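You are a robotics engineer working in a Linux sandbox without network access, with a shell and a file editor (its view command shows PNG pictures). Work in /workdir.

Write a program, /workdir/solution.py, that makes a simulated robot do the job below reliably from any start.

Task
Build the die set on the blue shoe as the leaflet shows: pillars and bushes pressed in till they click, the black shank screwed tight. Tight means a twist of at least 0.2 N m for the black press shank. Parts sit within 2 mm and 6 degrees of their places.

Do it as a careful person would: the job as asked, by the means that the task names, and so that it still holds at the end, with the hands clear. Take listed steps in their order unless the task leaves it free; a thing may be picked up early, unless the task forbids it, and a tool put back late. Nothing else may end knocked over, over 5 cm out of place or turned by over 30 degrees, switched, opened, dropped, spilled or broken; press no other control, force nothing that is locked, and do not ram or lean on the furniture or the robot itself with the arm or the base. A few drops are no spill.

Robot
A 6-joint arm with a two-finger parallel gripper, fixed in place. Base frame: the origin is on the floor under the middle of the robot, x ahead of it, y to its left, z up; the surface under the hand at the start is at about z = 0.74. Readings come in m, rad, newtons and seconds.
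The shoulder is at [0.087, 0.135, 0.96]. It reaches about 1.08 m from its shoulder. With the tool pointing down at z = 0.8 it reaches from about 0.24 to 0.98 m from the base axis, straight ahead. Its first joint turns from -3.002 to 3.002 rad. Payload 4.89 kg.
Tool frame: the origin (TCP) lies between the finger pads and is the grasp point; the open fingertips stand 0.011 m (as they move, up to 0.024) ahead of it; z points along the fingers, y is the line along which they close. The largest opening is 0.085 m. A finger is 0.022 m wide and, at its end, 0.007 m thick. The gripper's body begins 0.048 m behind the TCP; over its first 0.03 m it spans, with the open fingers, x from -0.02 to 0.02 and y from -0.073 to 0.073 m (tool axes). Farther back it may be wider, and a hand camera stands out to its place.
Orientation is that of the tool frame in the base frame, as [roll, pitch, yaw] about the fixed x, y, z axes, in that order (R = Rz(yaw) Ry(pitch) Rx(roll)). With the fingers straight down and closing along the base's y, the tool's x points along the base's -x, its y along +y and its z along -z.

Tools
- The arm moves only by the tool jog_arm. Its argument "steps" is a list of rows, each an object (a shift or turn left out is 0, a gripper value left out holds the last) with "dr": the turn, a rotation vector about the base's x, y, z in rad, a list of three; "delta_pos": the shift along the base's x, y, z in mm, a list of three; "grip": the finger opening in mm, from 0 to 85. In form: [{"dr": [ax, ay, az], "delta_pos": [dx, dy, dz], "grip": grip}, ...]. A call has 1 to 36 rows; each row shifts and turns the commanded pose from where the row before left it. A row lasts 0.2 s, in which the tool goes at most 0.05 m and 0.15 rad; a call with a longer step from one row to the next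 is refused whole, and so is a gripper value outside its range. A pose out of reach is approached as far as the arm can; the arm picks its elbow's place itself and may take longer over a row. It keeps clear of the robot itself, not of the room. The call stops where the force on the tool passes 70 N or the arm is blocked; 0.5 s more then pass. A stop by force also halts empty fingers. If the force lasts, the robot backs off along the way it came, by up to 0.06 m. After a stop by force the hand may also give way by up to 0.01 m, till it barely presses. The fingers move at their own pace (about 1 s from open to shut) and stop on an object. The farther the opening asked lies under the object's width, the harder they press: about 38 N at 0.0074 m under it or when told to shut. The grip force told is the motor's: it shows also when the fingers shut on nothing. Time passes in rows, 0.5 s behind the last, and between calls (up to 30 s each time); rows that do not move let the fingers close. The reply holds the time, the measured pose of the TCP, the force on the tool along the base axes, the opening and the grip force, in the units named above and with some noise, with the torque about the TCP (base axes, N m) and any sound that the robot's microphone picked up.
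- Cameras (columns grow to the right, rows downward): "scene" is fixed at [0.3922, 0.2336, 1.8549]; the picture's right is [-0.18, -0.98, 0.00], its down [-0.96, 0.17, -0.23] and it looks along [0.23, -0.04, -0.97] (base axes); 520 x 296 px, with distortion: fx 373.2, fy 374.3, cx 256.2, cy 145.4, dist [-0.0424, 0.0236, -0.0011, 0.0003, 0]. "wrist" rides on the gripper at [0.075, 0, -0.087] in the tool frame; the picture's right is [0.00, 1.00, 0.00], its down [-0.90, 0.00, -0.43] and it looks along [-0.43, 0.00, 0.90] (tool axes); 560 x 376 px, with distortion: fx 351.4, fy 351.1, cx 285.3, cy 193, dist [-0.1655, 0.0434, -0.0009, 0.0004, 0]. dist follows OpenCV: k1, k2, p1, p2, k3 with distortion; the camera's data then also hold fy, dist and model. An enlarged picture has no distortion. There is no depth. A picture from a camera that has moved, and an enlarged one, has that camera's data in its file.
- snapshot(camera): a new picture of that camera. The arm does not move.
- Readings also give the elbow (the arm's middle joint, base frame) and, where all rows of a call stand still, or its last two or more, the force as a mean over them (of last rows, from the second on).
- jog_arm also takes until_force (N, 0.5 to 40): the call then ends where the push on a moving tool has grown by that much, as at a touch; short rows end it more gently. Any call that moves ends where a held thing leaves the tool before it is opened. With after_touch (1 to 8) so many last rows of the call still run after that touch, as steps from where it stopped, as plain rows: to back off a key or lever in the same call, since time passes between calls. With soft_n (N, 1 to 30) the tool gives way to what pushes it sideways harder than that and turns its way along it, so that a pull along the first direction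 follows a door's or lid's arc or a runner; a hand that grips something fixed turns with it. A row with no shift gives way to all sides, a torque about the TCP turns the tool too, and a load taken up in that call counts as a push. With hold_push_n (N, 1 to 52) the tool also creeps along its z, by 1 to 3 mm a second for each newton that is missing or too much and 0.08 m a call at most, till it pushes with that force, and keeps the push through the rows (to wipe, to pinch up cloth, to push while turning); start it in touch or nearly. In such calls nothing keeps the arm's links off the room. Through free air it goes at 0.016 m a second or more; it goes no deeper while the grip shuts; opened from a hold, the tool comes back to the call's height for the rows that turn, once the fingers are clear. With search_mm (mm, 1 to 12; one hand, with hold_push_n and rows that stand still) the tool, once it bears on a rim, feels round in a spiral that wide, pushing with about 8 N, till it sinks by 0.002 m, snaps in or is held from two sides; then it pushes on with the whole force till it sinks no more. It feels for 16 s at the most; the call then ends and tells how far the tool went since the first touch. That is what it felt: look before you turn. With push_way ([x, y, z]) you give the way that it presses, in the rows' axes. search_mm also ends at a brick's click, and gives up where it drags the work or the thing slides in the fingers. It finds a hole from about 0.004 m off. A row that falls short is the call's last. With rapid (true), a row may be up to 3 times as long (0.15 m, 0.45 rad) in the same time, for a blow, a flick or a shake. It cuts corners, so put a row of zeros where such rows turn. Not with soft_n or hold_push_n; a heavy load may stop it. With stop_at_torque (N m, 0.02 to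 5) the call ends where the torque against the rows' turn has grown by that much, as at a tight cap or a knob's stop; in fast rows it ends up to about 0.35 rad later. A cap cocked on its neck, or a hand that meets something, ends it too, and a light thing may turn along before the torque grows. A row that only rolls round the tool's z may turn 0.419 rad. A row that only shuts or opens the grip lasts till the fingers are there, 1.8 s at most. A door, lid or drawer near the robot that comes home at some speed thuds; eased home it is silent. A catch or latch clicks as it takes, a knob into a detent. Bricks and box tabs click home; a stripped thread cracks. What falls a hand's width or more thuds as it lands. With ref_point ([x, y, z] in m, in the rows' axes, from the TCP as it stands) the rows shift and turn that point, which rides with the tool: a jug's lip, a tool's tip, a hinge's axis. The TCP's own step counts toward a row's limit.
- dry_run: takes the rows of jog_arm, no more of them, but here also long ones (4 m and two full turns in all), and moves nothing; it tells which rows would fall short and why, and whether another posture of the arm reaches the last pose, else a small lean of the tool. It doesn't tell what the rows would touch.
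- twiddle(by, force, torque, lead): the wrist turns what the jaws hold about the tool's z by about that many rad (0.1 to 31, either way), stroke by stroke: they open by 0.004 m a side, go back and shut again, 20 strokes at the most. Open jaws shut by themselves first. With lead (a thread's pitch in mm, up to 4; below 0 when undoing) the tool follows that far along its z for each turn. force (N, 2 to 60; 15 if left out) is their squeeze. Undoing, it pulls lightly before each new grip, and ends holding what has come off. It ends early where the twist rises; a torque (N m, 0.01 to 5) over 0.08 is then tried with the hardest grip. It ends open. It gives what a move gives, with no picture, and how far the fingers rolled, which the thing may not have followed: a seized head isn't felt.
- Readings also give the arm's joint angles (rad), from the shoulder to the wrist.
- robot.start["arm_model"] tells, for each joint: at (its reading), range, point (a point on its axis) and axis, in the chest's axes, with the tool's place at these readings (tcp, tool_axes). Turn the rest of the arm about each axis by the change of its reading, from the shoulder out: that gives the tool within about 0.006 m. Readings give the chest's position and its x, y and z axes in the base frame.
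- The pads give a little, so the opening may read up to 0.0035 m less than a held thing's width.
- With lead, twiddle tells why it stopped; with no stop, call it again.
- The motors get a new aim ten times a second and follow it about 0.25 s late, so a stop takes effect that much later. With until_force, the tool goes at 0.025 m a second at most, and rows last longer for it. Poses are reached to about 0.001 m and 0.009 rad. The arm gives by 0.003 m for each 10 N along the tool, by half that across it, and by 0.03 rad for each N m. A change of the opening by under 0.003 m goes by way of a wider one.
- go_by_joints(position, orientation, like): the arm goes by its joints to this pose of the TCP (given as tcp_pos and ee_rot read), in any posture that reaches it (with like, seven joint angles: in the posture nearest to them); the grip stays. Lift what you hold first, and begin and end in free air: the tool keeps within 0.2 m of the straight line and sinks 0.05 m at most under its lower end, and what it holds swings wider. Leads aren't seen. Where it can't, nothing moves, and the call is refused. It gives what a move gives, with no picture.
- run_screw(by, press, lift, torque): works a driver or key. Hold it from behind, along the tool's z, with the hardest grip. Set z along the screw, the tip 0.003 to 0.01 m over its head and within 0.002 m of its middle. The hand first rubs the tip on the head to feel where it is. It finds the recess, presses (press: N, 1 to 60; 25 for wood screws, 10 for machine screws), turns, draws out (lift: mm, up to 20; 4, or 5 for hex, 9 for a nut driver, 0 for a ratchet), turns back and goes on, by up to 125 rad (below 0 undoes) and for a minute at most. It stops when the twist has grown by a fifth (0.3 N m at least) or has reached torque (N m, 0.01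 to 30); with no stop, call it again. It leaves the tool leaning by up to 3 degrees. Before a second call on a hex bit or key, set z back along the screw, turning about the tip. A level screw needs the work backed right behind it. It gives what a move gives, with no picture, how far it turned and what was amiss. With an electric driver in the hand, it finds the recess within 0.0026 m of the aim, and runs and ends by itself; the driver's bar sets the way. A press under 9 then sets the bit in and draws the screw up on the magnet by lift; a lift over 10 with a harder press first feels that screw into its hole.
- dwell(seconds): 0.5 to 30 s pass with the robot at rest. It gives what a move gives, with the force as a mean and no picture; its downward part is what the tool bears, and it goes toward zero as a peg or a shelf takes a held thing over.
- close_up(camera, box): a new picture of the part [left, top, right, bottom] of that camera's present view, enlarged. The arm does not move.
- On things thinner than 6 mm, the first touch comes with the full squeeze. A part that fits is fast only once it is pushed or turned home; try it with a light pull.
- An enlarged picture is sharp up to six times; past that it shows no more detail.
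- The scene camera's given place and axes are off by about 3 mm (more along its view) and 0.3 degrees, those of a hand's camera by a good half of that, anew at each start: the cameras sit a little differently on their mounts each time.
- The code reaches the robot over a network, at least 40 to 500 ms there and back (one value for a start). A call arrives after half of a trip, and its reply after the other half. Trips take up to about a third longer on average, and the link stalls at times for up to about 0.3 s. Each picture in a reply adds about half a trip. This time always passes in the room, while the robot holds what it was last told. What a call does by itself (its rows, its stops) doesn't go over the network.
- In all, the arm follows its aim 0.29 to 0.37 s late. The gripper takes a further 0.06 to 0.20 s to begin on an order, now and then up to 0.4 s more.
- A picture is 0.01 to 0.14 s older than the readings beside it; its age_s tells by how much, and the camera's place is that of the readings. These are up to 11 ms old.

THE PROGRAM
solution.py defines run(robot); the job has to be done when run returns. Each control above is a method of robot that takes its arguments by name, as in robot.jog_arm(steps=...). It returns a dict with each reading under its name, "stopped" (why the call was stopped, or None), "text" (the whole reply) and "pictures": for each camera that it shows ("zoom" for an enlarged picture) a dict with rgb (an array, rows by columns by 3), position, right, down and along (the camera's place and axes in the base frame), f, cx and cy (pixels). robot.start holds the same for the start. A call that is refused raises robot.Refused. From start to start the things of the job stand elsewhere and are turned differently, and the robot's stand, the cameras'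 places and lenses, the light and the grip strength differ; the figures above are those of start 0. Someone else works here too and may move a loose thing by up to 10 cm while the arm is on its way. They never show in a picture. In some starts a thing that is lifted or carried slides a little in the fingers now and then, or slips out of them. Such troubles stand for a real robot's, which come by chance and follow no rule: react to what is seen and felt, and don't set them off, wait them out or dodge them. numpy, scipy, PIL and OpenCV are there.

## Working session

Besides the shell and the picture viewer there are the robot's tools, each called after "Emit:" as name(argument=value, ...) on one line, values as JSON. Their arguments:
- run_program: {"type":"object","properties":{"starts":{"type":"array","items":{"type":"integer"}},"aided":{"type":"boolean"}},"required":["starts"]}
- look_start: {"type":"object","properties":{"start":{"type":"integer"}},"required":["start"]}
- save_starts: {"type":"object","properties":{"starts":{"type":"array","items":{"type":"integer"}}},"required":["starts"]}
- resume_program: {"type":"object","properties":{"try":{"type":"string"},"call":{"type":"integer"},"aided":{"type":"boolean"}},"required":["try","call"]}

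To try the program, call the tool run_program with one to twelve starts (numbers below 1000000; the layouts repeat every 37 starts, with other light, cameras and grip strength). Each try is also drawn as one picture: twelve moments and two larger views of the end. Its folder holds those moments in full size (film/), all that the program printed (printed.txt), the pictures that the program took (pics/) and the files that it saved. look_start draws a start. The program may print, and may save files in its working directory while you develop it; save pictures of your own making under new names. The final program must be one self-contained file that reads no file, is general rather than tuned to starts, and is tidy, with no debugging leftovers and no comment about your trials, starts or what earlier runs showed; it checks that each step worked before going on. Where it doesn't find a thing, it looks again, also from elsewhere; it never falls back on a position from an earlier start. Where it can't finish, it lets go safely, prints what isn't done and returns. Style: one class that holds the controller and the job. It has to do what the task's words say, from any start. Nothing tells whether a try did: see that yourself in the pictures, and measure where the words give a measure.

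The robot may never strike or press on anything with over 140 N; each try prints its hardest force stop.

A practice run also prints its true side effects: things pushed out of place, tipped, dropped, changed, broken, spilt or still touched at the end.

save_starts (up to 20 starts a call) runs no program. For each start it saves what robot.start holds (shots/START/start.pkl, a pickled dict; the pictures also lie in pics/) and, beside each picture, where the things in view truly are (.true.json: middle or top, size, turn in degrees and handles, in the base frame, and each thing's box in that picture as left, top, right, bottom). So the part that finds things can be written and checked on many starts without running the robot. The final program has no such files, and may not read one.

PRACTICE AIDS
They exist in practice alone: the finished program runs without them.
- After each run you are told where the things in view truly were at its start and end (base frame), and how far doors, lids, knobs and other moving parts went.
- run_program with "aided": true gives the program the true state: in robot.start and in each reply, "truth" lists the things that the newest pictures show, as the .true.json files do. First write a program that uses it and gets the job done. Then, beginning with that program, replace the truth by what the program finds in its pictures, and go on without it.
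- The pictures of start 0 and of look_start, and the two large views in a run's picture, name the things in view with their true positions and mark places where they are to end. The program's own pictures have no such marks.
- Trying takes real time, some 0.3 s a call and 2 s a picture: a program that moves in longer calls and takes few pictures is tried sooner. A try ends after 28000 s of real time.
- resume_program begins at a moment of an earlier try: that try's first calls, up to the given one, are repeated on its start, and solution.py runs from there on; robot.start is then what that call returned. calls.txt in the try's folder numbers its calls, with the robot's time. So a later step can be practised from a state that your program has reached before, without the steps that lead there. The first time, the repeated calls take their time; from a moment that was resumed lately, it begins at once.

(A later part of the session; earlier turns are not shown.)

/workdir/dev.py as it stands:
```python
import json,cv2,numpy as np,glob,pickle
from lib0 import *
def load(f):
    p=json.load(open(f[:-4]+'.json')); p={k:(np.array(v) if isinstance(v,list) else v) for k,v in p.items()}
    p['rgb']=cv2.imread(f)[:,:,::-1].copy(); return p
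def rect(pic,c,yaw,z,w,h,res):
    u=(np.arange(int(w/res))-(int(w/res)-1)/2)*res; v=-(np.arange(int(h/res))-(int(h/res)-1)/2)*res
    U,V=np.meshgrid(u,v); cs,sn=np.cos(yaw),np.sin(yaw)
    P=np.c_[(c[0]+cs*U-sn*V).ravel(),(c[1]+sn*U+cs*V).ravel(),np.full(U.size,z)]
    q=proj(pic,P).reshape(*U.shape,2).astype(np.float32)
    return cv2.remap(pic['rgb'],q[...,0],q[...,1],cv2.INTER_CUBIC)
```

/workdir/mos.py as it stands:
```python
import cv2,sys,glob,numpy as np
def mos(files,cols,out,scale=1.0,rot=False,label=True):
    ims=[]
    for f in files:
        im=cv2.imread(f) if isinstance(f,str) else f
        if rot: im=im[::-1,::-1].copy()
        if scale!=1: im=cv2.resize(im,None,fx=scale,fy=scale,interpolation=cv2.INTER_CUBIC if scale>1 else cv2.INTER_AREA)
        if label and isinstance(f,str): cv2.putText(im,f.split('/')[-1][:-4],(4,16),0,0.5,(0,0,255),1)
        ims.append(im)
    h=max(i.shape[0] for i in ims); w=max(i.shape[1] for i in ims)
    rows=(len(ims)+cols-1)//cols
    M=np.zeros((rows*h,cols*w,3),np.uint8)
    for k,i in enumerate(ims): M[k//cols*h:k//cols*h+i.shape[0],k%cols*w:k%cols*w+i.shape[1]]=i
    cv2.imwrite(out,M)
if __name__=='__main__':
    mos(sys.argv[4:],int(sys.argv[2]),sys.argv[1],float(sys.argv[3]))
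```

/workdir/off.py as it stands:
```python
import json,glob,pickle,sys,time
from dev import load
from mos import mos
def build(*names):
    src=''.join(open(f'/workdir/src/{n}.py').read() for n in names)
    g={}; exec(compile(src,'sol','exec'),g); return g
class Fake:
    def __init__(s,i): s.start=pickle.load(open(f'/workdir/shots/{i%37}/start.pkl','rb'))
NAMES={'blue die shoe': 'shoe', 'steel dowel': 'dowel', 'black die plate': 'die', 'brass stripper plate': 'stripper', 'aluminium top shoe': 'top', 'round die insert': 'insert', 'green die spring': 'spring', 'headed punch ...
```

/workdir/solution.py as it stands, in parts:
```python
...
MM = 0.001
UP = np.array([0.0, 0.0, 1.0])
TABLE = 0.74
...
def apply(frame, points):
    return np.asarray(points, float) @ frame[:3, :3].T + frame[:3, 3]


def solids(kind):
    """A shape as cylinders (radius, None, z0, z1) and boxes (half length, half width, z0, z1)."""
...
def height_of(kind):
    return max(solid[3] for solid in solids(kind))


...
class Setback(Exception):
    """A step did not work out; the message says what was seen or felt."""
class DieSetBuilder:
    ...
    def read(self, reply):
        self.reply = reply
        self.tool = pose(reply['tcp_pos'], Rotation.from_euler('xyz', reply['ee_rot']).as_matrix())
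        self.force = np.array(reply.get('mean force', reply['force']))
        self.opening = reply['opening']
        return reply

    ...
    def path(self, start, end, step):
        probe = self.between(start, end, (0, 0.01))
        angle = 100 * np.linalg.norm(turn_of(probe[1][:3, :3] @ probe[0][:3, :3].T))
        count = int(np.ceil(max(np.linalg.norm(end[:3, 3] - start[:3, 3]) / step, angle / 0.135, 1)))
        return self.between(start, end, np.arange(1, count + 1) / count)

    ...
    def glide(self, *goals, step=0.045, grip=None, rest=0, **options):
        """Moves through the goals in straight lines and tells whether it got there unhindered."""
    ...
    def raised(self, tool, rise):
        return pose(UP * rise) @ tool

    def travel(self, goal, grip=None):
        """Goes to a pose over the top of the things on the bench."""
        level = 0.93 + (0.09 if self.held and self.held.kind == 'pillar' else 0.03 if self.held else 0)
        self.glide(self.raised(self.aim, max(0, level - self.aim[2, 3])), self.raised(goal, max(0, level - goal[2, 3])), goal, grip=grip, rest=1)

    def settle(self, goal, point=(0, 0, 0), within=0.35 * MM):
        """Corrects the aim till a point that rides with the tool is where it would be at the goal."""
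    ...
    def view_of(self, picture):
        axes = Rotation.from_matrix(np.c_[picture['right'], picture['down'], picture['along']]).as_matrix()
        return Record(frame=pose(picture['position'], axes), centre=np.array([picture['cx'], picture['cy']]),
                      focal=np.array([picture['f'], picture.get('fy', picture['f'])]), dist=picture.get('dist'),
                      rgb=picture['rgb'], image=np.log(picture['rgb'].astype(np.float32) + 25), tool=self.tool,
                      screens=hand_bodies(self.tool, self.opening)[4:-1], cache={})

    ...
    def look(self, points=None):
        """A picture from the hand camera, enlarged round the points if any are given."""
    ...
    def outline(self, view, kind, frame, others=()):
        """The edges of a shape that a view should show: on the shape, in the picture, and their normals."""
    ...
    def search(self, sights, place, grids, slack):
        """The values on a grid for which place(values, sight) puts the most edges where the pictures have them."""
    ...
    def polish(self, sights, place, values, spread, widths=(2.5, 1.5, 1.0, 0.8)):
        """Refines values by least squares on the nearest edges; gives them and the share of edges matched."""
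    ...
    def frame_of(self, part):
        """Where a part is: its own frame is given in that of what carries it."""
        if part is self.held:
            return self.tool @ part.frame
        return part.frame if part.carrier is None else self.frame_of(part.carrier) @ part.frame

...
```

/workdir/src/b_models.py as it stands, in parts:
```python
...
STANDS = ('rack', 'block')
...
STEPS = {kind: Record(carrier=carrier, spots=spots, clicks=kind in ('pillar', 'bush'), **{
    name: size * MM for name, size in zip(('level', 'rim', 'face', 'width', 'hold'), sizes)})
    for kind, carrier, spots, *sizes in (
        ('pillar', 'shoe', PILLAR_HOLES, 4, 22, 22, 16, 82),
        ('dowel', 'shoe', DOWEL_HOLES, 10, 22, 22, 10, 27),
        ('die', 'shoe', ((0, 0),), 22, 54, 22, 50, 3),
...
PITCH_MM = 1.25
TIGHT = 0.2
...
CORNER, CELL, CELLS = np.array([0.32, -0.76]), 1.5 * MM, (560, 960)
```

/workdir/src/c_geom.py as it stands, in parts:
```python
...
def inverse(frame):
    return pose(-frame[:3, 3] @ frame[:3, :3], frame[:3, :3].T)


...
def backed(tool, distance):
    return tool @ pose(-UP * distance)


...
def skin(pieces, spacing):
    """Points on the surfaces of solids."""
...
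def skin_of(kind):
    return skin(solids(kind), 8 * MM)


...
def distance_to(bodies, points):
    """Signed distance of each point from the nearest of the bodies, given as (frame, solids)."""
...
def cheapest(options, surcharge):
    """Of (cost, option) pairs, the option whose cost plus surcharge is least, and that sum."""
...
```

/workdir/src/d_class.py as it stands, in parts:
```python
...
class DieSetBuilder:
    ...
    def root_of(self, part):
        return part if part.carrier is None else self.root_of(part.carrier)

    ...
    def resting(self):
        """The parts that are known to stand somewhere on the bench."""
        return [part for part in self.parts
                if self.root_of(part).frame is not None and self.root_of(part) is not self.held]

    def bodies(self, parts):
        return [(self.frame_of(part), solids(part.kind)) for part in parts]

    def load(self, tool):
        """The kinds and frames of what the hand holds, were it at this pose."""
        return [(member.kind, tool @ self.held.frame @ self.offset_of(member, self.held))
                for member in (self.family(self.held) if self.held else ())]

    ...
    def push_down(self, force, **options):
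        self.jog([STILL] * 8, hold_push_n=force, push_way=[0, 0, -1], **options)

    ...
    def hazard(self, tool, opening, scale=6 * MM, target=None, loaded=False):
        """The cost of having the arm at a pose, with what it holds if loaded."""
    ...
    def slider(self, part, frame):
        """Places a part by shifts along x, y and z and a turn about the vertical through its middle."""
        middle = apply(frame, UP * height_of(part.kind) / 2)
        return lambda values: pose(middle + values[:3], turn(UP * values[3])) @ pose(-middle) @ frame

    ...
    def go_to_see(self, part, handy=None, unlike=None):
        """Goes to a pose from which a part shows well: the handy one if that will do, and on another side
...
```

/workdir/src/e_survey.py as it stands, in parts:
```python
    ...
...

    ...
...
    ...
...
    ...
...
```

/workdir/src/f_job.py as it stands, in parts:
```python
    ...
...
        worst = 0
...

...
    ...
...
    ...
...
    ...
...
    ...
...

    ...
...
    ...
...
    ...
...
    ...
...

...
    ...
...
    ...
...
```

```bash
            found.append((points[shown], tangents[shown]))
        return tuple(np.vstack(column) for column in zip(*found))

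    def candidates(self, flats, part, rest, floor, support, count):
        """The frames in which a part that rests in this way, on the support if any, fits the edges best."""
        points, tangents = self.plan_view(part, rest)
        levels = np.round((points[:, 2] + floor) / (2 * MM)) * 2 * MM
        tilted, halves = abs(rest[2, 2]) < 0.99, part.kind in PLATES + REVERSIBLE
        if tilted:
            levels[:] = np.median(levels)
        reach = np.hypot(points[:, 0], points[:, 1]).max()
        span = (tilted or part.kind in PLATES) * (np.pi if halves else 2 * np.pi)
        half, corner, cells = int(reach / CELL) + 2, CORNER, CELLS
        if support is not None:
            cells = (2 * (int(radius_of(support.kind) / CELL) + half),) * 2
            corner = self.frame_of(support)[:2, 3] - np.multiply(cells, CELL / 2)
        fields = {level: self.stack(flats, level, corner, cells) for level in np.unique(levels)}
        fields = {level: total[..., :2] / (total[..., 2:] + 0.7) for level, total in fields.items()}
        best, yaws = np.zeros(cells, np.float32), np.zeros(cells)
        for yaw in np.linspace(0, span, int(span * reach / (2.5 * CELL)) + 1, endpoint=False):
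            spots = np.rint(apply(upright(0, 0, 0, yaw), points)[:, :2] / CELL).astype(int) + half
            angles = -2 * (yaw + np.arctan2(tangents[:, 1], tangents[:, 0]))
            vectors, score = np.c_[np.cos(angles), np.sin(angles)] / len(points), 0
            for level, field in fields.items():
                kernel = np.zeros((2 * half + 1, 2 * half + 1, 2), np.float32)
                np.add.at(kernel, tuple(spots[levels == level].T), vectors[levels == level])
                score = score + np.pad(cv2.matchTemplate(field, kernel, cv2.TM_CCORR), half)
            yaws[score > best] = yaw
            best = np.maximum(best, score)
        found = []
        while len(found) < count and best.max() > 0.16:
            cell = np.unravel_index(best.argmax(), cells)
            spot = corner + np.multiply(cell, CELL)
            cv2.circle(best, (int(cell[1]), int(cell[0])), int(max(0.008, reach / 3) / CELL), 0, -1)
            frame = upright(*spot, TABLE + floor, yaws[cell]) @ rest
            below = np.array([[*spot, self.frame_of(support)[2, 3] + MM]]) if support else None
            if self.vacant(part, frame) and (not support or distance_to(self.bodies([support]), below) < 6 * MM):
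                found.append(frame)
        return found

    def vacant(self, part, frame):
        """Whether the upper part of a shape in this frame stays out of the parts already found."""
        points = apply(frame, skin_of(part.kind))
        points = points[points[:, 2] >= np.percentile(points[:, 2], 70)]
        return distance_to(self.bodies(self.resting()), points).min() > -2.5 * MM

    def confirm(self, views, part, frame):
        """Fits a part near a frame in the views that show it best; gives the quality and the frame."""
        part.frame = frame
        sights = self.sights(views, part, [part])
        counts = np.array([len(self.outline(sight, frame).local) for sight in sights])
        views = [views[k] for k in np.argsort(-counts)[:4] if counts[k] >= max(12, counts.max() / 2)]
        sights, place, part.frame = self.sights(views, part), self.slider(part, frame), None
        turns = part.kind in PLATES or abs(frame[2, 2]) < 0.99
        values, quality = self.polish(sights, place, np.zeros(4), (2 * MM, 2 * MM, 1e-6, 0.05 if turns else 1e-6), (3, 2, 1.2))
        doubts = sum(kind == part.kind and np.linalg.norm(spot - frame[:3, 3]) < 6 * MM for kind, spot in self.doubted)
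        return quality - 0.08 * (len(views) < 2) - 0.08 * doubts, place(values)

    def ways(self, kind, usual):
        """How and where to search for a kind: its rest, the height of its floor, and what it stands on."""
        plates = [part for part in self.resting() if part.kind in PLATES and kind not in STANDS + ('shoe',)]
        if usual:
            stands = [plate for plate in plates if plate.kind in STANDS and kind in ('pillar', 'dowel', 'punch')]
            return [(np.eye(4), 0.0, None)] + [(np.eye(4), 10 * MM, stand) for stand in stands]
        found = [(rest, 0.0, None) for rest in rests(kind)[1:]]
        for plate in plates:
            top = self.frame_of(plate)[2, 3] + height_of(plate.kind) - TABLE
            found += [(rest, top, plate) for rest in rests(kind)]
            found += [(np.eye(4), top - 9.5 * MM, plate)] * (kind == 'shank')
        return found

    def identify(self, views, flats, parts):
        """Looks for the parts whose places aren't known: first as they usually stand, then in any way."""
        options = []
        for usual, least in ((True, 0.5), (False, 0.38)):
            missing = {part.kind: part for part in parts if part.frame is None}
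            for kind, part in missing.items():
                for rest, floor, support in self.ways(kind, usual):
                    count = 2 if kind in PLATES or support and not usual else 5
                    options += [(*self.confirm(views, part, frame), kind)
                                for frame in self.candidates(flats, part, rest, floor, support, count)]
            for quality, frame, kind in sorted(options, key=lambda option: -option[0]):
                part = next((part for part in parts if part.kind == kind and part.frame is None), None)
                self.note('  found' if part and quality > least else '  other', kind, frame[:3, 3] / MM, np.degrees(np.arccos(frame[2, 2].round(6))), quality, quiet=quality < 0.3 or not self.vacant(Record(kind=kind), frame))  #D
                if part is not None and quality > least and self.vacant(part, frame):
                    part.frame = frame

    def tour(self):
        """Pictures of the whole bench; each tour takes them from other places than the one before."""
        odd, views = self.surveys % 2, []
        self.surveys += 1
        across = np.linspace(-0.47, 0.27, 5) if odd else np.linspace(-0.55, 0.33, 6)
        for row, (x, lean) in enumerate(((0.53, -0.05), (0.67, 0.05), (0.8, 0.2)) if odd else
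                                        ((0.5, -0.15), (0.65, -0.1), (0.8, 0.0))):
            for y in across[::1 if row % 2 else -1]:
                spot = np.array([x, y]) * min(1, 0.86 / np.hypot(x, y))
                yaw = np.interp(y, (-0.55, -0.3, 0.1, 0.33), (-0.6, 0, 0, 1.0))
                tool = pose((*spot, TABLE + 0.28), tool_rotation(yaw, lean))
                self.travel(tool, grip=None if self.held else 0)
                views.append(self.look())
        return views

    def survey(self):
        """Looks over the bench: checks the loose things that are known, finds the rest and maps the clutter."""
        views, shoe = self.tour(), self.parts[0]
        loose = [part for part in self.parts if part.carrier is None and part is not self.held]
        if not self.calibrated:
            flats = [self.flatten(view) for view in views]
            self.identify(views, flats, [shoe])
            self.map_clutter(flats)
            if shoe.frame is not None:
                self.calibrate(shoe)
            if not self.calibrated:
                shoe.frame = None
                return
        for part in loose:
            known = part.frame
            if known is not None:
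                quality, frame = self.confirm(views, part, known)
                moved = np.linalg.norm(frame[:3, 3] - known[:3, 3]) > 1.5 * MM
                part.frame = None if quality < 0.35 else frame if moved else known
                self.note('  lost', part.kind, quality, quiet=quality >= 0.35)  #D
        flats = [self.flatten(view) for view in views]
        self.identify(views, flats, [part for part in loose if part.kind in PLATES])
        self.identify(views, flats, [part for part in loose if part.kind not in PLATES])
        self.map_clutter(flats)
        self.draw_map()  #D

    def find(self, kind, loose=True):
        """The nearest part of a kind, after looking for it again if need be."""
        for attempt in range(3):
            known = [part for part in self.resting() if part.kind == kind and (part.carrier is None or not loose)]
            if known:
                return min(known, key=lambda part: np.linalg.norm(self.frame_of(part)[:2, 3]))
            if attempt < 2:
                self.survey()
        raise Setback(f'no {kind} is to be seen')

    def locate(self, part, handy=None):
        """Measures a loose part from close by, from another side if need be."""
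        unlike = None
        for _ in range(2):
            self.go_to_see(part, handy, unlike)
            frame, quality = self.measure(part, [self.look(part, 8 * MM)], 7 * MM)
            if quality > 0.38:
                # The shoe's place is known from several sides, so a small difference is the single view's.
                corners = apply(frame, skin_of(part.kind)) - apply(part.frame, skin_of(part.kind))
                if part.kind != 'shoe' or np.abs(corners).max() > 0.8 * MM:
                    part.frame = frame
                return
            unlike = self.aim
        self.doubted.append((part.kind, part.frame[:3, 3]))
        part.frame = None
        raise Setback(f'the {part.kind} is not where it was seen')
E
cat > src/f_job.py <<'E'

    # ---------------------------------------------------------------- handling

    def approach_cost(self, tool, opening, target=None):
        """The hazard of coming to a pose along the fingers."""
        worst = 0
        for distance in (0, 0.04, 0.08):
            if worst < BLOCKED:
                worst = max(worst, self.hazard(backed(tool, distance), opening, target=target))
        return worst

    def plan_grasp(self, part, purpose):
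        """The best way to take hold of a part; purpose gives the cost of having it in the fingers like that."""
        kind, step, frame = part.kind, STEPS[part.kind], self.frame_of(part)
        standing, options = frame[2, 2] > 0.99, []
        frames = [frame] + [frame @ pose(UP * height_of(kind), turn((0, np.pi, 0)))] * (kind in REVERSIBLE and not standing)
        spins = (0, np.pi) if kind in PLATES else np.arange(24) * np.pi / 12
        for frame, spin, pitch in product(frames, spins, np.arange(-26, 27) * 0.1):
            axes = frame[:3, :3] @ tool_rotation(spin, pitch)
            if tilt_of(axes) > 0.87 or abs(axes[2, 1]) > 0.14:
                continue
            cost = 3 * (pitch ** 2 + tilt_of(axes) ** 2) + 0.04 * angle_between(axes, self.aim)
            # A leaning fingertip takes the part near its lower corner, so that the corner stays high.
            usual = np.clip(pitch * 14, -7, 7) * MM
            for x, shift, play in product([usual] + ([] if standing else [-4 * MM, 0, 4 * MM]),
                                          (0, -12, 12, -24, 24) if kind in PLATES else (0,), (14, 8)):
                rise = max(0.0, 11 * MM - abs(x)) * abs(np.sin(pitch)) * (kind in PLATES)
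                hold = np.array([x + shift * MM * np.cos(pitch), fingertip(step.width) + rise / np.cos(pitch)
                                 - shift * MM * np.sin(pitch), pitch])
                based = frame @ upright(0, 0, 0, spin)
                tool = based @ inverse(in_fingers(kind, *hold))
                if lowest_tip(tool, step.width) > TABLE + 1.5 * MM:
                    options.append((cost + 60 * abs(x - usual) + 0.05 * abs(shift) + 0.1 * (14 - play),
                                    Record(tool=tool, hold=hold, frame=based, opening=step.width + play * MM)))
        costs = {}

        def surcharge(grasp):
            cost = self.approach_cost(grasp.tool, grasp.opening, part)
            if cost >= BLOCKED or not self.posture(raised(grasp.tool, 0.03)).reached:
                return BLOCKED
            key = tuple(grasp.hold.round(4))
            if key not in costs:
                costs[key] = purpose(in_fingers(kind, *grasp.hold))
            return cost + costs[key]
        grasp, cost = cheapest(options, surcharge)
        self.note('grasp', kind, cost, grasp and grasp.hold / MM, grasp and grasp.opening)  #D
        return grasp

    def pick(self, part, purpose=lambda frame: 0.0):
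        """Takes a part and lifts it clear. Tells whether there was a way to take hold of it."""
        height = height_of(part.kind) - STEPS[part.kind].hold
        grasp = self.plan_grasp(part, purpose)
        self.locate(part, grasp and backed(grasp.tool, height + 0.07))
        grasp = self.plan_grasp(part, purpose)
        if grasp is None:
            return False
        self.travel(backed(grasp.tool, height + 0.04), grip=grasp.opening)
        self.glide(backed(grasp.tool, height + 0.012), step=0.015)
        if not self.glide(grasp.tool, step=0.005, until_force=10):
            self.say('touched')  #D
            raise Setback(f'the fingers met something on their way to the {part.kind}')
        self.settle(grasp.tool, within=0.7 * MM)
        self.set_grip(0)
        self.say('gripped')  #D
        if abs(self.opening - STEPS[part.kind].width) > 3.5 * MM:
            self.set_grip(grasp.opening)
            raise Setback(f'the fingers did not close on the {part.kind}')
        part.frame = grasp.frame
        view = self.look(part, 4 * MM)
        frame, quality = self.measure(part, [view], 2 * MM)
        local = inverse(self.tool) @ (frame if quality > 0.38 else grasp.frame)
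        x, _, z = apply(local, UP * STEPS[part.kind].hold)
        part.hold = np.array([x, z, np.arctan2(local[0, 2], -local[2, 2])])
        self.held, part.frame = part, in_fingers(part.kind, *part.hold)
        part.seen, part.quality = self.fit_hold(view, part.hold)
        self.glide(raised(self.aim, 0.008), raised(self.aim, 0.03), step=0.008)
        self.check_hold()
        return True

    def fit_hold(self, view, hold, wide=False):
        """Fits the held part's place between the pads to a picture."""
        sights = self.sights([view], self.held)

        def place(values):
            return self.tool @ pose((0, values[3], 0)) @ in_fingers(self.held.kind, *values[:3])
        values = np.r_[hold, 0.0]
        for span in (14 * MM, 4 * MM) * wide:
            spans = [(span / 2, span / 10), (span, span / 10), (25 * span, 3 * span), (0, 1)]
            values = self.search(sights, place, values, spans, span / 14)
        values, quality = self.polish(sights, place, values, (0.7 * MM, 3 * MM, 0.05, 0.3 * MM), (4, 3, 2, 1.5, 1))
        self.note('hold', self.held.kind, (values - np.r_[hold, 0]) / MM, quality, views=[view], sights=sights, frame=place(values))  #D
        return values[:3], quality

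    def check_hold(self):
        """Makes sure that the part is still in the fingers, and follows it if it has slid."""
        part = self.held
        if abs(self.opening - STEPS[part.kind].width) > 3.5 * MM:
            raise Setback(f'the {part.kind} has slipped out of the fingers')
        view = self.look(part, 8 * MM)
        seen, quality = self.fit_hold(view, part.seen)
        if quality < 0.8 * part.quality:
            seen, quality = max((seen, quality), self.fit_hold(view, part.seen, wide=True), key=lambda fit: fit[1])
        if quality < 0.3:
            return
        change = (inverse(in_fingers(part.kind, *part.seen)) @ in_fingers(part.kind, *seen))
        if abs(change[0, 3]) > 0.9 * MM or abs(change[2, 3]) > 1.5 * MM or abs(seen[2] - part.seen[2]) > 0.03:
            self.note('SLID', (seen - part.seen) / MM)  #D
            part.hold, part.seen = part.hold + seen - part.seen, seen
            part.frame = in_fingers(part.kind, *part.hold)

    def let_go(self, opening, frame, carrier=None):
        """Takes the load off the held part, opens and backs away; the part is then taken to be in this frame."""
        if np.linalg.norm(self.force) > 4:
            self.glide(self.tool)
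        self.set_grip(opening)
        self.say('released')  #D
        part, self.held = self.held, None
        part.frame, part.carrier = frame, carrier
        self.withdraw(height_of(part.kind) - STEPS[part.kind].hold + 0.03)

    def withdraw(self, distance):
        self.glide(backed(self.aim, 0.01), backed(self.aim, distance), step=0.02)

    def free_spots(self, kind):
        """Places within easy reach where a part would stand well apart from everything else."""
        front = min(self.frame_of(part)[0, 3] for part in self.resting()) + 0.02
        spots = np.array([(x, y, TABLE + 5 * MM) for x, y in product(np.arange(front, 0.85, 0.02), np.arange(-0.5, 0.5, 0.02))
                          if 0.55 < np.hypot(x, y) < 0.85])
        gaps = cv2.distanceTransform((self.clutter == 0).astype(np.uint8), cv2.DIST_L2, 5) * CELL
        gaps = np.minimum(gaps[tuple(((spots[:, :2] - CORNER) / CELL).astype(int).T)],
                          distance_to(self.bodies(self.resting()), spots)) - radius_of(kind)
        costs = 30 * np.maximum(0.07 - gaps, 0) + np.linalg.norm(spots - self.tool[:3, 3], axis=1)
        return [(costs[k], spots[k]) for k in np.argsort(costs)[:12] if gaps[k] > 5 * MM]

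    def set_down(self):
        """Puts the held part on a free spot, upright if the hand can turn it that far."""
        part, options = self.held, []
        opening = STEPS[part.kind].width + 14 * MM
        for (cost, spot), rest, spin, yaw in product(self.free_spots(part.kind), rests(part.kind), (0, np.pi),
                                                     np.arange(12) * np.pi / 6):
            frame = upright(*spot[:2], TABLE, yaw) @ rest
            tool = frame @ upright(0, 0, 0, spin) @ inverse(part.frame)
            if tilt_of(tool) < 0.92:
                tool = raised(tool, max(0.0, TABLE + 1.5 * MM - lowest_tip(tool, self.opening)))
                options.append((cost + 4 * (1 - rest[2, 2]) + 0.05 * angle_between(tool, self.aim), (tool, frame, spin)))
        plan = cheapest(options, lambda plan: self.approach_cost(plan[0], opening))[0]
        if plan is None:
            raise Setback(f'there is no free spot for the {part.kind}')
        tool, frame, spin = plan
        self.travel(raised(tool, 0.03))
        before = part.frame
        self.check_hold()
        tool = tool @ before @ inverse(part.frame)
        self.glide(raised(tool, 4 * MM), step=0.01)
        self.settle(raised(tool, 4 * MM), part.frame[:3, 3], within=MM)
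        self.glide(raised(self.aim, -8 * MM), step=0.0015, until_force=2.5)
        self.say('set down')  #D
        self.let_go(opening, frame)

    def touch_poses(self, point, opening):
        """Poses, with costs, in which the fingertips bear on a point from above."""
        options = []
        for yaw, lean in product(np.arange(12) * np.pi / 6, (0, 0.2, 0.4, 0.55, 0.7)):
            rotation = tool_rotation(yaw, lean)
            tool = pose(point - rotation @ (11 * MM * (lean > 0), 0, fingertip(opening)), rotation)
            options.append((6 * lean ** 2 + 0.04 * angle_between(tool, self.aim), tool))
        return options

    def touch(self, tool, opening, force):
        """Comes down on something with the fingertips and presses on it."""
        self.travel(raised(tool, 0.035), grip=opening)
        self.glide(raised(tool, 0.02), step=0.01)
        self.settle(raised(tool, 0.02), within=0.7 * MM)
        self.glide(raised(self.aim, -0.024), step=0.004, until_force=4)
        self.push_down(force)
        self.say('touch')  #D

    def drag(self, plate):
        """Slides a plate that can't be gripped where it lies to a nearer and freer place."""
        frame, opening = plate.frame, 20 * MM
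        rim = raised(frame, 3 * MM)
        others = [part for part in self.resting() if self.root_of(part) is not plate]
        points, options = apply(rim, skin_of(plate.kind)), []
        least = min(distance_to(self.bodies(others), points).min(), 8 * MM) - MM
        for heading, distance in product(np.arange(16) * np.pi / 8, (0.04, 0.08, 0.12, 0.16)):
            way = np.array([np.cos(heading), np.sin(heading), 0])
            end = frame[:3, 3] + distance * way
            swept = np.vstack([points + step * way for step in np.arange(0, distance + MM, 0.01)])
            if distance_to(self.bodies(others), swept).min() > least and np.hypot(*end[:2]) < 0.95:
                cost = (40 * max(0.0, np.hypot(*end[:2]) - 0.9) + 4 * distance + self.crowding(swept, np.zeros(len(swept)), 1, [])
                        + self.crowding(points + distance * way, np.zeros(len(points)), 0.02, others))
                spot = apply(frame, UP * height_of(plate.kind)) + 10 * MM * way
                options += [(cost + more, (tool, distance * way)) for more, tool in self.touch_poses(spot, opening)]
        plan = cheapest(options, lambda plan: max(self.hazard(pose(share * plan[1] + 16 * MM * UP) @ plan[0], opening)
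                                                  for share in (0, 0.5, 1)) + BLOCKED * (not self.posture(raised(plan[0], 0.035)).reached))[0]
        if plan is None:
            raise Setback(f'the {plate.kind} can neither be gripped nor slid')
        self.touch(plan[0], opening, 14)
        count = int(np.linalg.norm(plan[1]) / (6 * MM))
        self.jog([{'delta_pos': (plan[1] / count / MM).tolist()}] * count, hold_push_n=14, push_way=[0, 0, -1])
        self.say('dragged')  #D
        plate.frame = pose(plan[1]) @ frame
        self.glide(raised(self.tool, 0.04), step=0.02)
        self.go_to_see(plate)
        plate.frame = self.measure(plate, [self.look(plate, 0.03)], 0.02)[0]

    def move_aside(self, part):
        if self.pick(part):
            self.set_down()
        elif part.kind in PLATES:
            self.drag(part)
        else:
            raise Setback(f'the fingers cannot get at the {part.kind}')

    def neighbours(self, part, within):
        """The loose parts of the job that come within a distance of a part, the nearest first."""
        body = self.bodies([part])
        gaps = [(distance_to(body, apply(other.frame, skin_of(other.kind))).min(), other) for other in self.resting()
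                if other.carrier is None and other.kind in STEPS and other is not self.root_of(part)]
        return [other for gap, other in sorted(gaps, key=lambda pair: pair[0]) if gap < within]

    def clear_off(self, part):
        """Takes away whatever lies loose on a part or on what is seated on it."""
        for member in self.family(part):
            for other in self.neighbours(member, 4 * MM):
                if other.frame[2, 3] > part.frame[2, 3] + 4 * MM and member.kind in PLATES:
                    self.move_aside(other)

    def make_room(self, part):
        """Deals with a part that the fingers can't get at: slides it, or takes its nearest neighbour away."""
        near = self.neighbours(part, 0.04)
        if part.kind in PLATES and not (near and near[0].kind not in PLATES and np.hypot(*part.frame[:2, 3]) < 0.95):
            self.drag(part)
        elif near:
            self.move_aside(near[0])
        else:
            raise Setback(f'the fingers cannot get at the {part.kind}')

    # ---------------------------------------------------------------- the job

    def plan_seat(self, kind, carrier, spot, in_hand):
        """How to seat a part that lies like this in the hand, and the cost; None if it can't be seated so."""
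        step, base, options = STEPS[kind], self.frame_of(carrier), []
        if kind == 'shank' and (in_hand[2, 2] > -0.997 or abs(in_hand[0, 3]) > 3 * MM):
            return None, BLOCKED
        for spin, play in product((0, np.pi) if kind in PLATES else np.arange(24) * np.pi / 12, (14, 8)):
            slot = upright(*np.multiply(spot, MM), step.level, spin)
            tool = base @ slot @ inverse(in_hand)
            short = max(0.0, base[2, 3] + step.face + MM - lowest_tip(tool, step.width))
            if (tilt_of(tool) < 0.92 and short < step.rim - step.level - 3.5 * MM
                    and self.posture(raised(tool, step.rim - step.level + 0.025)).reached):
                options.append((0.1 * (14 - play) + 0.04 * angle_between(tool, self.aim) + 30 * short,
                                Record(slot=slot, short=short, tool=raised(tool, short), opening=step.width + play * MM)))
        if kind == 'shank':
            options = [(abs(wrap(yaw_of(plan.tool) - np.pi - self.posture(plan.tool).heading)), plan) for _, plan in options[::2]]
        return cheapest(options, lambda plan: max(self.approach_cost(plan.tool, plan.opening),
                                                  self.hazard(raised(plan.tool, 0.03), plan.opening)))

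    def take(self, kind, carrier, spot):
        """Gets a part of this kind into the fingers in such a way that it can be seated."""
        @cache
        def purpose(in_hand):
            return min(self.plan_seat(kind, carrier, spot, np.reshape(in_hand, (4, 4)))[1], 8)
        for _ in range(5):
            if self.held is None:
                part = self.find(kind)
                self.clear_off(part)
                if not self.pick(part, lambda in_hand: purpose(tuple(in_hand.ravel())) - purpose_floor):
                    self.make_room(part)
                    continue
            if self.held.kind == kind and self.plan_seat(kind, carrier, spot, self.held.frame)[0]:
                return
            self.set_down()
        raise Setback(f'the {kind} cannot be taken in a way that lets it be seated')
E
echo
```

```text
(no output)
```

```bash
cd /workdir && python3 - <<'E'
s=open('src/f_job.py').read()
s=s[:s.index("    def take(self")]+'''    def take(self, kind, carrier, spot):
        """Gets a part of this kind into the fingers in such a way that it can be seated."""
        def seatable(in_hand):
            return self.plan_seat(kind, carrier, spot, in_hand)[0] is not None
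        for _ in range(5):
            if self.held is None:
                part = self.find(kind)
                self.clear_off(part)
                if not self.pick(part, lambda in_hand: 0 if seatable(in_hand) else 8):
                    self.make_room(part)
                    continue
            if self.held.kind == kind and seatable(self.held.frame):
                return
            self.set_down()
        raise Setback(f'the {kind} cannot be taken in a way that lets it be seated')

    def offer(self, carrier, spot):
        """Brings the held part over its place and lowers it till it touches. Gives the plan that was followed."""
        part, step = self.held, STEPS[self.held.kind]
        entry = step.rim - step.level

        def plan_now():
            plan = self.plan_seat(part.kind, carrier, spot, part.frame)[0]
            if plan is None:
                raise Setback(f'the {part.kind} cannot be seated as it lies in the fingers')
            return plan

        def above(rise):
            return raised(self.frame_of(carrier) @ plan.slot @ inverse(part.frame), entry + rise)
        plan = plan_now()
        self.locate(self.root_of(carrier), above(0.025))
        plan = plan_now()
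        self.travel(above(0.02))
        self.check_hold()
        plan = plan_now() if self.hazard(raised(above(0), plan.short - entry), plan.opening) >= BLOCKED else plan
        self.glide(above(0.02), above(3 * MM), step=0.008)
        self.settle(above(3 * MM), part.frame[:3, 3])
        self.note('slot', (self.frame_of(carrier) @ plan.slot)[:3, 3] / MM, 'short', plan.short / MM)  #D
        self.say('above')  #D
        self.clicked = False
        self.glide(raised(self.aim, plan.short - entry - 6 * MM), step=0.004, until_force=7)
        self.say('lowered')  #D
        return plan

    def gap(self, carrier, plan):
        """How far the held part is above its seat."""
        return self.frame_of(self.held)[2, 3] - (self.frame_of(carrier) @ plan.slot)[2, 3]

    def seat(self, carrier, spot):
        """Puts the held part in its place, presses it home and checks it."""
        part, step = self.held, STEPS[self.held.kind]
        entry, plan = step.rim - step.level, self.offer(carrier, spot)
        allowed = min(plan.short + 5 * MM, entry - 3 * MM)
        self.push_down(14)
        self.say('pushed')  #D
        if self.gap(carrier, plan) > allowed:
            self.push_down(17, search_mm=3)
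            self.say('searched')  #D
        self.check_hold()
        gap = self.gap(carrier, plan)
        if gap > allowed:
            self.glide(raised(self.tool, max(entry - gap, 0) + 0.02), step=0.008)
            raise Setback(f'the {part.kind} stopped {gap / MM:.0f} mm above its seat')
        self.let_go(plan.opening, plan.slot, carrier)
        for force in (18, 45):
            if gap > 1.5 * MM or step.clicks and not self.clicked:
                gap = self.press(part, force)
        self.check_seat(part, gap)

    def press(self, part, force):
        """Presses on a part with the fingertips and tells how far it then stands above its seat."""
        opening = max(0.0, STEPS[part.kind].width - 15 * MM)
        top = apply(self.frame_of(part), UP * height_of(part.kind))
        tool = cheapest(self.touch_poses(top, opening), lambda tool: self.approach_cost(raised(tool, 4 * MM), opening))[0]
        if tool is None:
            return 0.0
        self.touch(tool, opening, force)
        gap = self.tool[2, 3] - tool[2, 3]
        self.note('pressed', gap / MM, self.clicked)  #D
        self.glide(raised(self.tool, 0.06), step=0.02)
        return gap

    def check_seat(self, part, felt):
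        """Looks whether a part is in its place. If it isn't, or was felt not to be, it counts as loose again."""
        frame, unlike = self.frame_of(part), None
        for _ in range(2):
            self.go_to_see(part, backed(self.aim, 0.03), unlike)
            sights, place = self.sights([self.look(part, 8 * MM)], part), self.slider(part, frame)
            values = self.search(sights, place, np.zeros(4), [(0, 1), (0, 1), (0.012, 0.4 * MM), (0, 1)], 0.4 * MM)
            values, quality = self.polish(sights, place, values, (0.3 * MM, 0.3 * MM, 2 * MM, 0.005))
            self.note('seated', part.kind, values / MM, quality, views=[sights[0].view], sights=sights, frame=place(values))  #D
            if quality > 0.33 and abs(values[2]) < 3.5 * MM and felt < 1.8 * MM:
                return
            unlike = self.aim
        part.carrier, part.frame = None, place(values) if quality > 0.33 else None
        raise Setback(f'the {part.kind} does not sit in its place')

    def screw(self, carrier, spot):
        """Sets the held shank on its hole and turns it in till it is tight."""
        part, plan = self.held, self.offer(carrier, spot)
        self.push_down(8)
        self.say('pushed')  #D
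        for _ in range(4):
            reply = self.read(self.robot.twiddle(by=31, force=25, torque=1.75 * TIGHT, lead=PITCH_MM))
            self.aim = self.tool
            self.say('twiddled')  #D
            if reply['stopped']:
                break
        self.let_go(plan.opening, plan.slot, carrier)
        self.check_seat(part, 0.0)

    def recover(self):
        """After a setback: notes whether the part is still in the hand, and backs away."""
        if self.held and abs(self.opening - STEPS[self.held.kind].width) > 3.5 * MM:
            self.held.frame, self.held = None, None
        self.aim = self.tool
        if self.tool[2, 3] < TABLE + 0.18:
            self.withdraw(0.05)

    def fit(self, kind, spot):
        """One part of one step, with several attempts."""
        for attempts_left in range(7, -1, -1):
            try:
                carrier = self.find(STEPS[kind].carrier, loose=False)
                if self.held is None:
                    self.clear_off(carrier)
                self.take(kind, carrier, spot)
                return self.screw(carrier, spot) if kind == 'shank' else self.seat(carrier, spot)
            except (Setback, self.robot.Refused) as setback:
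                print(f'{kind}: {setback}')
                self.note('SETBACK', setback)  #D
                self.recover()
                if not attempts_left:
                    raise

    def finish(self):
        """Puts down whatever is still held and takes the hand away."""
        try:
            if self.held:
                self.set_down()
            self.travel(self.home)
        except (Setback, self.robot.Refused) as setback:
            print(f'While clearing away: {setback}')
            self.recover()

    def run(self):
        to_do = [(kind, spot) for kind, step in STEPS.items() for spot in step.spots]
        try:
            while to_do:
                self.fit(*to_do[0])
                to_do.pop(0)
            print('The die set is built.')
        except (Setback, self.robot.Refused):
            print('Not done:', ', '.join(kind for kind, _ in to_do))
        self.finish()
'''
open('src/f_job.py','w').write(s)
E
cat > src/y_debug.py <<'E'

    def say(self, tag):
        r = self.reply
        extra = [l for l in r['text'].split('\n') if not l.startswith(('clock', 'tcp_pos', 'ee_rot', 'force', 'mean force', 'moment', 'opening', 'grip_force', 'joint', 'elbow', 'chest'))]
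        extra = [l.replace("the force on the tool changed by as much as was asked; the commanded pose now lies on the row's line, as far along as the tool got", 'TOUCH') for l in extra]
        pos = self.frame_of(self.held)[:3, 3] if self.held else self.tool[:3, 3]
        self.note(tag, pos / MM, self.force, r['moment'], 'open %.1f' % (r['opening'] / MM), r['grip_force'], *extra)

    def draw_map(self):
        im = cv2.applyColorMap((np.clip(self.clutter / 0.27, 0, 1) * 255).astype(np.uint8), cv2.COLORMAP_JET)
        im[self.clutter == 0] = 0
        for part in self.resting():
            for u, v in ((apply(self.frame_of(part), skin(solids(part.kind), 2 * MM))[:, :2] - CORNER) / CELL).astype(int):
                cv2.circle(im, (int(v), int(u)), 0, (255, 255, 255))
        cv2.imwrite(f'map{self.surveys}.png', im[::-1, ::-1])
        self.note('MISSING', [p.kind for p in self.parts if p.frame is None])

    def note(self, *words, views=(), sights=(), frame=None, quiet=False):
        import time
        if quiet:
            return
        text = ' '.join(np.array2string(w, precision=1, suppress_small=True) if isinstance(w, np.ndarray) else f'{w:.2f}' if isinstance(w, float) else str(w) for w in words)
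        names = []
        for view in views:
            self.drawn = getattr(self, 'drawn', 0) + 1
            im = np.ascontiguousarray((255 * (view.rgb[:, :, ::-1] / 255) ** 0.75).astype(np.uint8))
            for sight in sights:
                if sight.view is view:
                    for u, v in self.outline(sight, frame @ sight.offset).pixels:
                        im[int(round(v)), int(round(u))] = (0, 0, 255)
            cv2.putText(im, text[:70], (3, 368), 0, 0.45, (0, 255, 255), 1)
            cv2.imwrite(f'd{self.drawn:03d}.jpg', im, [cv2.IMWRITE_JPEG_QUALITY, 88])
            names.append(f'd{self.drawn:03d}')
        with open('log.txt', 'a') as f:
            f.write(f"{self.reply.get('clock', 0):6.1f} c{time.process_time():.0f} {text} {' '.join(names)}\n")
E
cat > mk <<'E'
#!/bin/bash
cd /workdir; cat src/{a_head,b_models,c_geom,d_class,e_survey,f_job,y_debug,z_tail}.py > solution.py; python3 -m py_compile solution.py && python3 -m pyflakes solution.py 2>/dev/null; wc -l solution.py
E
chmod +x mk; ./mk; df -h /workdir | tail -1; du -sh runs/006_start0
cat > t9.py <<'E'
# offline: identify on recorded surveys, then plan grasps
from off import *
import os,numpy as np
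globals().update(build('a_head','b_models','c_geom','d_class','e_survey','f_job','y_debug'))
def setup(i):
    d=f'/workdir/runs/007_start{i}/'; D=json.load(open(d+'data.json'))
    os.chdir('/workdir'); b=DieSetBuilder(Fake(i)); b.opening=0.085
    b.mount_error=np.load(f'v/mount{i}.npy') if os.path.exists(f'v/mount{i}.npy') else np.zeros(6)
    views=[]
    for f,T in zip(sorted(glob.glob(d+'pics/*wrist.png'))[1:15],D['tools'][:14]):
        b.tool=np.array(T); views.append(b.view_of(load(f)))
    b.tour=lambda:views; b.calibrated=True; b.surveys=i
    os.chdir('/workdir/v')
    return b,D['truth']
if __name__=='__main__':
  for i in map(int,sys.argv[1:]):
    b,truth=setup(i); t0=time.time(); b.note('=====',i); b.survey(); print(i,'survey %.0f s'%(time.time()-t0),'missing',[p.kind for p in b.parts if p.frame is None])
    for p in b.resting():
        c=apply(p.frame,UP*height_of(p.kind)/2)
        e=min([np.linalg.norm(c-t['centre']) for t in truth if NAMES.get(t['name'])==p.kind]+[1])
        if e>0.003: print('  off',p.kind,c.round(3),'%.3f'%e)
    b.aim=b.home; out=[]
    for p in b.resting():
        if p.kind in STEPS:
            t0=time.time(); g=b.plan_grasp(p,lambda f:0)
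            if g is None or abs(g.hold[2])>0.05 or time.time()-t0>1: out.append(f"{p.kind} {None if g is None else round(g.hold[2],1)} {time.time()-t0:.1f}s")
    print('  ',out)
E
rm -f v/log.txt; python3 t9.py 3 5 12
```

```text
1441 solution.py
/dev/vda        252G  1.6G   80G   2% /
27M	runs/006_start0
3 survey 27 s missing []
  off rack [0.909 0.199 0.754] 1.000
   ['pillar 0.1 0.3s', 'pillar 0.1 0.3s', 'die 0.1 0.0s', 'stripper 0.1 0.0s', 'bush 0.1 0.1s', 'shank 1.6 0.1s']
5 survey 24 s missing []
   ['bush 0.1 0.1s']
12 survey 21 s missing []
   ['dowel 0.1 0.3s', 'insert 0.4 0.1s', 'bush 0.1 0.1s', 'punch 0.5 0.1s']
```

```bash
cd /workdir && wc -l src/* && grep -c '^$' solution.py && cat v/log.txt | cut -c1-120 | head -50; python3 mos.py v/a.png 2 0.8 v/map3.png v/map5.png v/map12.png
```

```text
   20 src/a_head.py
   51 src/b_models.py
  297 src/c_geom.py
  406 src/d_class.py
  215 src/e_survey.py
  413 src/f_job.py
   27 src/x_collect.py
  125 src/x_exp.py
   35 src/y_debug.py
    4 src/z_tail.py
 1593 total
181
   0.0 c1 ===== 3 
   0.0 c15   found shoe [664.8 125.6 740. ] 0.00 0.70 
   0.0 c15   found rack [909.2 198.6 740. ] 0.00 0.69 
   0.0 c15   found block [ 742.6 -147.7  740. ] 0.00 0.63 
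   0.0 c15   found top [658.9   8.7 740. ] 0.00 0.62 
   0.0 c15   other block [907.6 183.2 740. ] 0.00 0.62 
   0.0 c15   found stripper [716.4 512.  740. ] 0.00 0.57 
   0.0 c15   found die [829.  501.9 740. ] 0.00 0.54 
   0.0 c15   other rack [ 738.5 -162.   740. ] 0.00 0.50 
   0.0 c15   other stripper [829.9 502.9 740. ] 0.00 0.47 
   0.0 c15   other die [716.2 509.9 740. ] 0.00 0.38 
   0.0 c15   other top [631.7  15.7 740. ] 0.00 0.32 
   0.0 c15   other shoe [634.2 126.4 740. ] 0.00 0.31 
   0.0 c15   other shoe [664.8 125.6 740. ] 0.00 0.70 
   0.0 c15   other rack [909.2 198.6 740. ] 0.00 0.69 
   0.0 c15   other block [ 742.6 -147.7  740. ] 0.00 0.63 
   0.0 c15   other top [658.9   8.7 740. ] 0.00 0.62 
   0.0 c15   other block [907.6 183.2 740. ] 0.00 0.62 
   0.0 c15   other stripper [716.4 512.  740. ] 0.00 0.57 
   0.0 c15   other die [829.  501.9 740. ] 0.00 0.54 
   0.0 c15   other rack [ 738.5 -162.   740. ] 0.00 0.50 
   0.0 c15   other stripper [829.9 502.9 740. ] 0.00 0.47 
   0.0 c15   other die [716.2 509.9 740. ] 0.00 0.38 
   0.0 c15   other top [631.7  15.7 740. ] 0.00 0.32 
   0.0 c15   other shoe [634.2 126.4 740. ] 0.00 0.31 
   0.0 c17   found dowel [907.  174.5 750. ] 0.00 0.67 
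   0.0 c17   found dowel [902.6 130.9 750. ] 0.00 0.65 
   0.0 c17   found pillar [915.8 266.  750. ] 0.00 0.65 
   0.0 c17   found spring [653.2 278.6 740. ] 0.00 0.64 
   0.0 c17   found spring [564.2 335.4 740. ] 0.00 0.63 
   0.0 c17   found punch [733.7 219.7 740. ] 0.00 0.60 
   0.0 c17   found bush [ 974.8 -100.4  740. ] 0.00 0.57 
   0.0 c17   found insert [591.8 -80.2 740. ] 0.00 0.56 
   0.0 c17   found punch [780.3  29.4 740. ] 0.00 0.55 
   0.0 c17   found insert [ 778.4 -291.3  740. ] 0.00 0.53 
   0.0 c17   found bush [873.5  -5.  740. ] 0.00 0.53 
   0.0 c17   other dowel [923.7 252.9 750. ] 0.00 0.42 
   0.0 c17   other punch [564.7 335.4 740. ] 0.00 0.41 
   0.0 c17   other punch [653.8 277.8 740. ] 0.00 0.39 
   0.0 c17   other insert [826.8 484.6 740. ] 0.00 0.39 
   0.0 c17   other dowel [733.4 220.2 740. ] 0.00 0.39 
   0.0 c17   other dowel [892.4 129.2 750. ] 0.00 0.36 
   0.0 c17   other insert [1040.7  -20.8  740. ] 0.00 0.36 
   0.0 c17   other punch [897.1 131.8 750. ] 0.00 0.34 
   0.0 c17   other insert [832.2 516.2 740. ] 0.00 0.33 
   0.0 c17   other bush [ 730.8 -489.5  740. ] 0.00 0.32 
   0.0 c17   other punch [903.3 174.2 750. ] 0.00 0.31 
   0.0 c27   other dowel [907.  174.5 750. ] 0.00 0.67 
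   0.0 c27   other dowel [902.6 130.9 750. ] 0.00 0.65 
   0.0 c27   found pillar [915.8 266.  750. ] 0.00 0.65 
```

View /workdir/v/a.png

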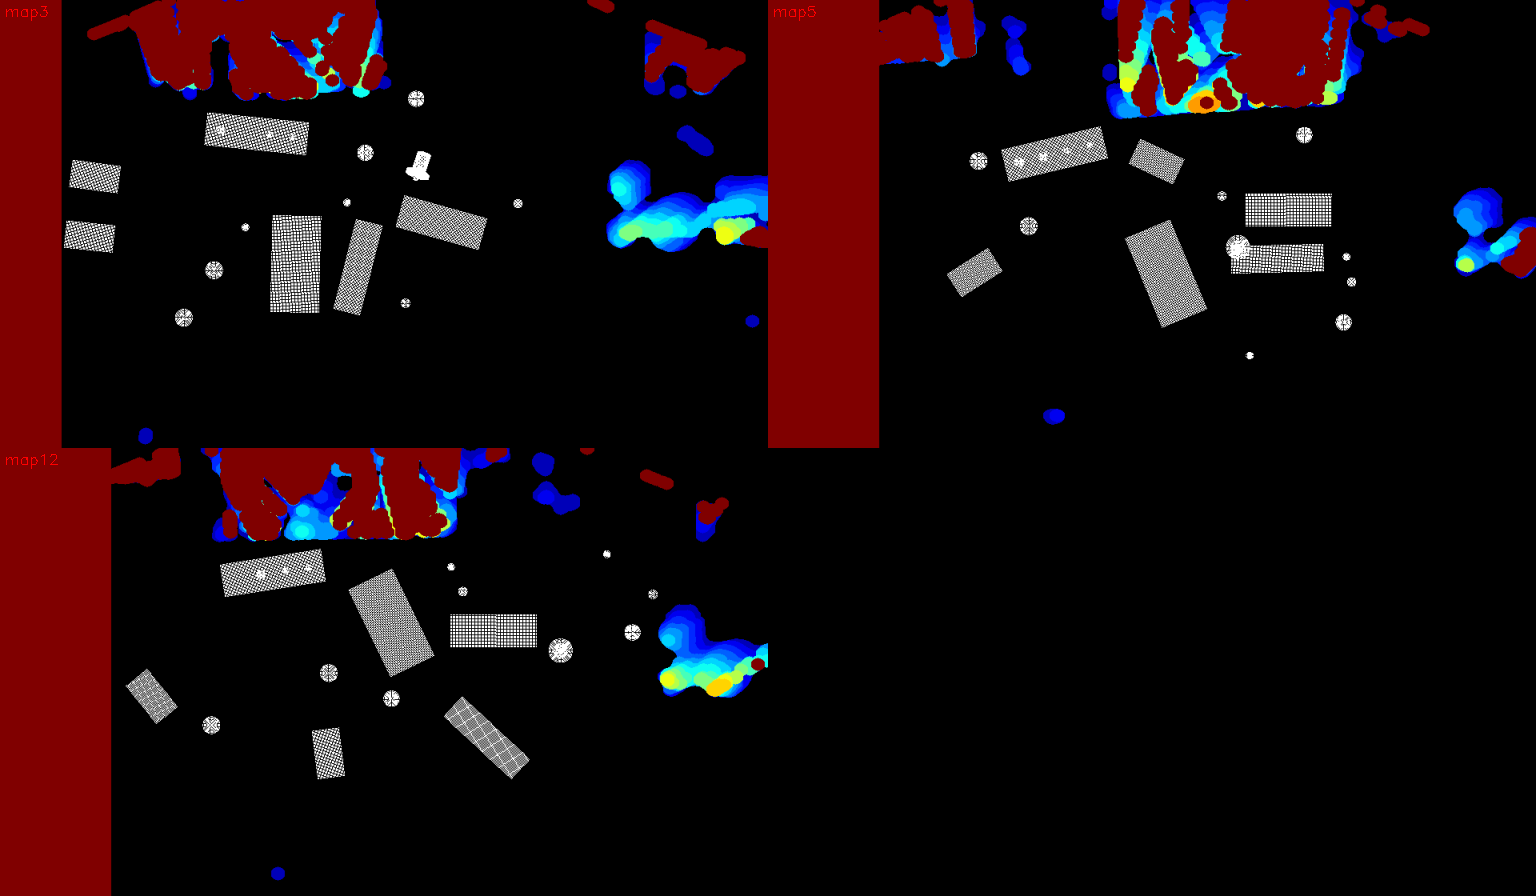

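```bash
cd /workdir && python3 - <<'E'
s=open('src/e_survey.py').read()
s=s.replace('''        """Whether the upper part of a shape in this frame stays out of the parts already found."""
        points = apply(frame, skin_of(part.kind))
        points = points[points[:, 2] >= np.percentile(points[:, 2], 70)]
        return distance_to(self.bodies(self.resting()), points).min() > -2.5 * MM
''','''        """Whether the upper core of a shape in this frame stays out of the parts already found."""
        points = apply(frame, skin_of(part.kind) * (0.7, 0.7, 0.8) + 0.1 * UP * height_of(part.kind))
        points = points[points[:, 2] >= np.percentile(points[:, 2], 70)]
        return distance_to(self.bodies(self.resting()), points).min() > -0.5 * MM
''')
s=s.replace('''            missing = {part.kind: part for part in parts if part.frame is None}
            for kind, part in missing.items():''','''            for kind, part in {part.kind: part for part in parts if part.frame is None}.items():''')
s=s.replace('''                self.note('  found' if part and quality > least else '  other', kind, frame[:3, 3] / MM, np.degrees(np.arccos(frame[2, 2].round(6))), quality, quiet=quality < 0.3 or not self.vacant(Record(kind=kind), frame))  #D
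''','''                self.note('  found' if part and quality > least else '  other', kind, frame[:3, 3] / MM, np.degrees(np.arccos(frame[2, 2].round(6))), quality, quiet=quality < 0.35 or not self.vacant(Record(kind=kind), frame))  #D
''')
open('src/e_survey.py','w').write(s)
s=open('src/f_job.py').read()
s=s.replace('''        try:
            while to_do:''','''        try:
            while self.surveys < 2 and any(part.frame is None for part in self.parts if part.kind not in STANDS):
                self.survey()
            while to_do:''')
open('src/f_job.py','w').write(s)
E
./mk; rm -f v/log.txt; python3 t9.py 3 0
```

```text
1442 solution.py
3 survey 30 s missing []
  off rack [0.909 0.199 0.754] 1.000
  off pillar [1.007 0.015 0.748] 0.235
   ['pillar 0.1 0.1s', 'pillar None 0.2s', 'die 0.1 0.0s', 'stripper 0.1 0.0s', 'bush 0.1 0.1s', 'shank 1.6 0.1s']
0 survey 21 s missing []
  off rack [0.801 0.405 0.754] 1.000
   ['spring 0.1 0.2s']
```

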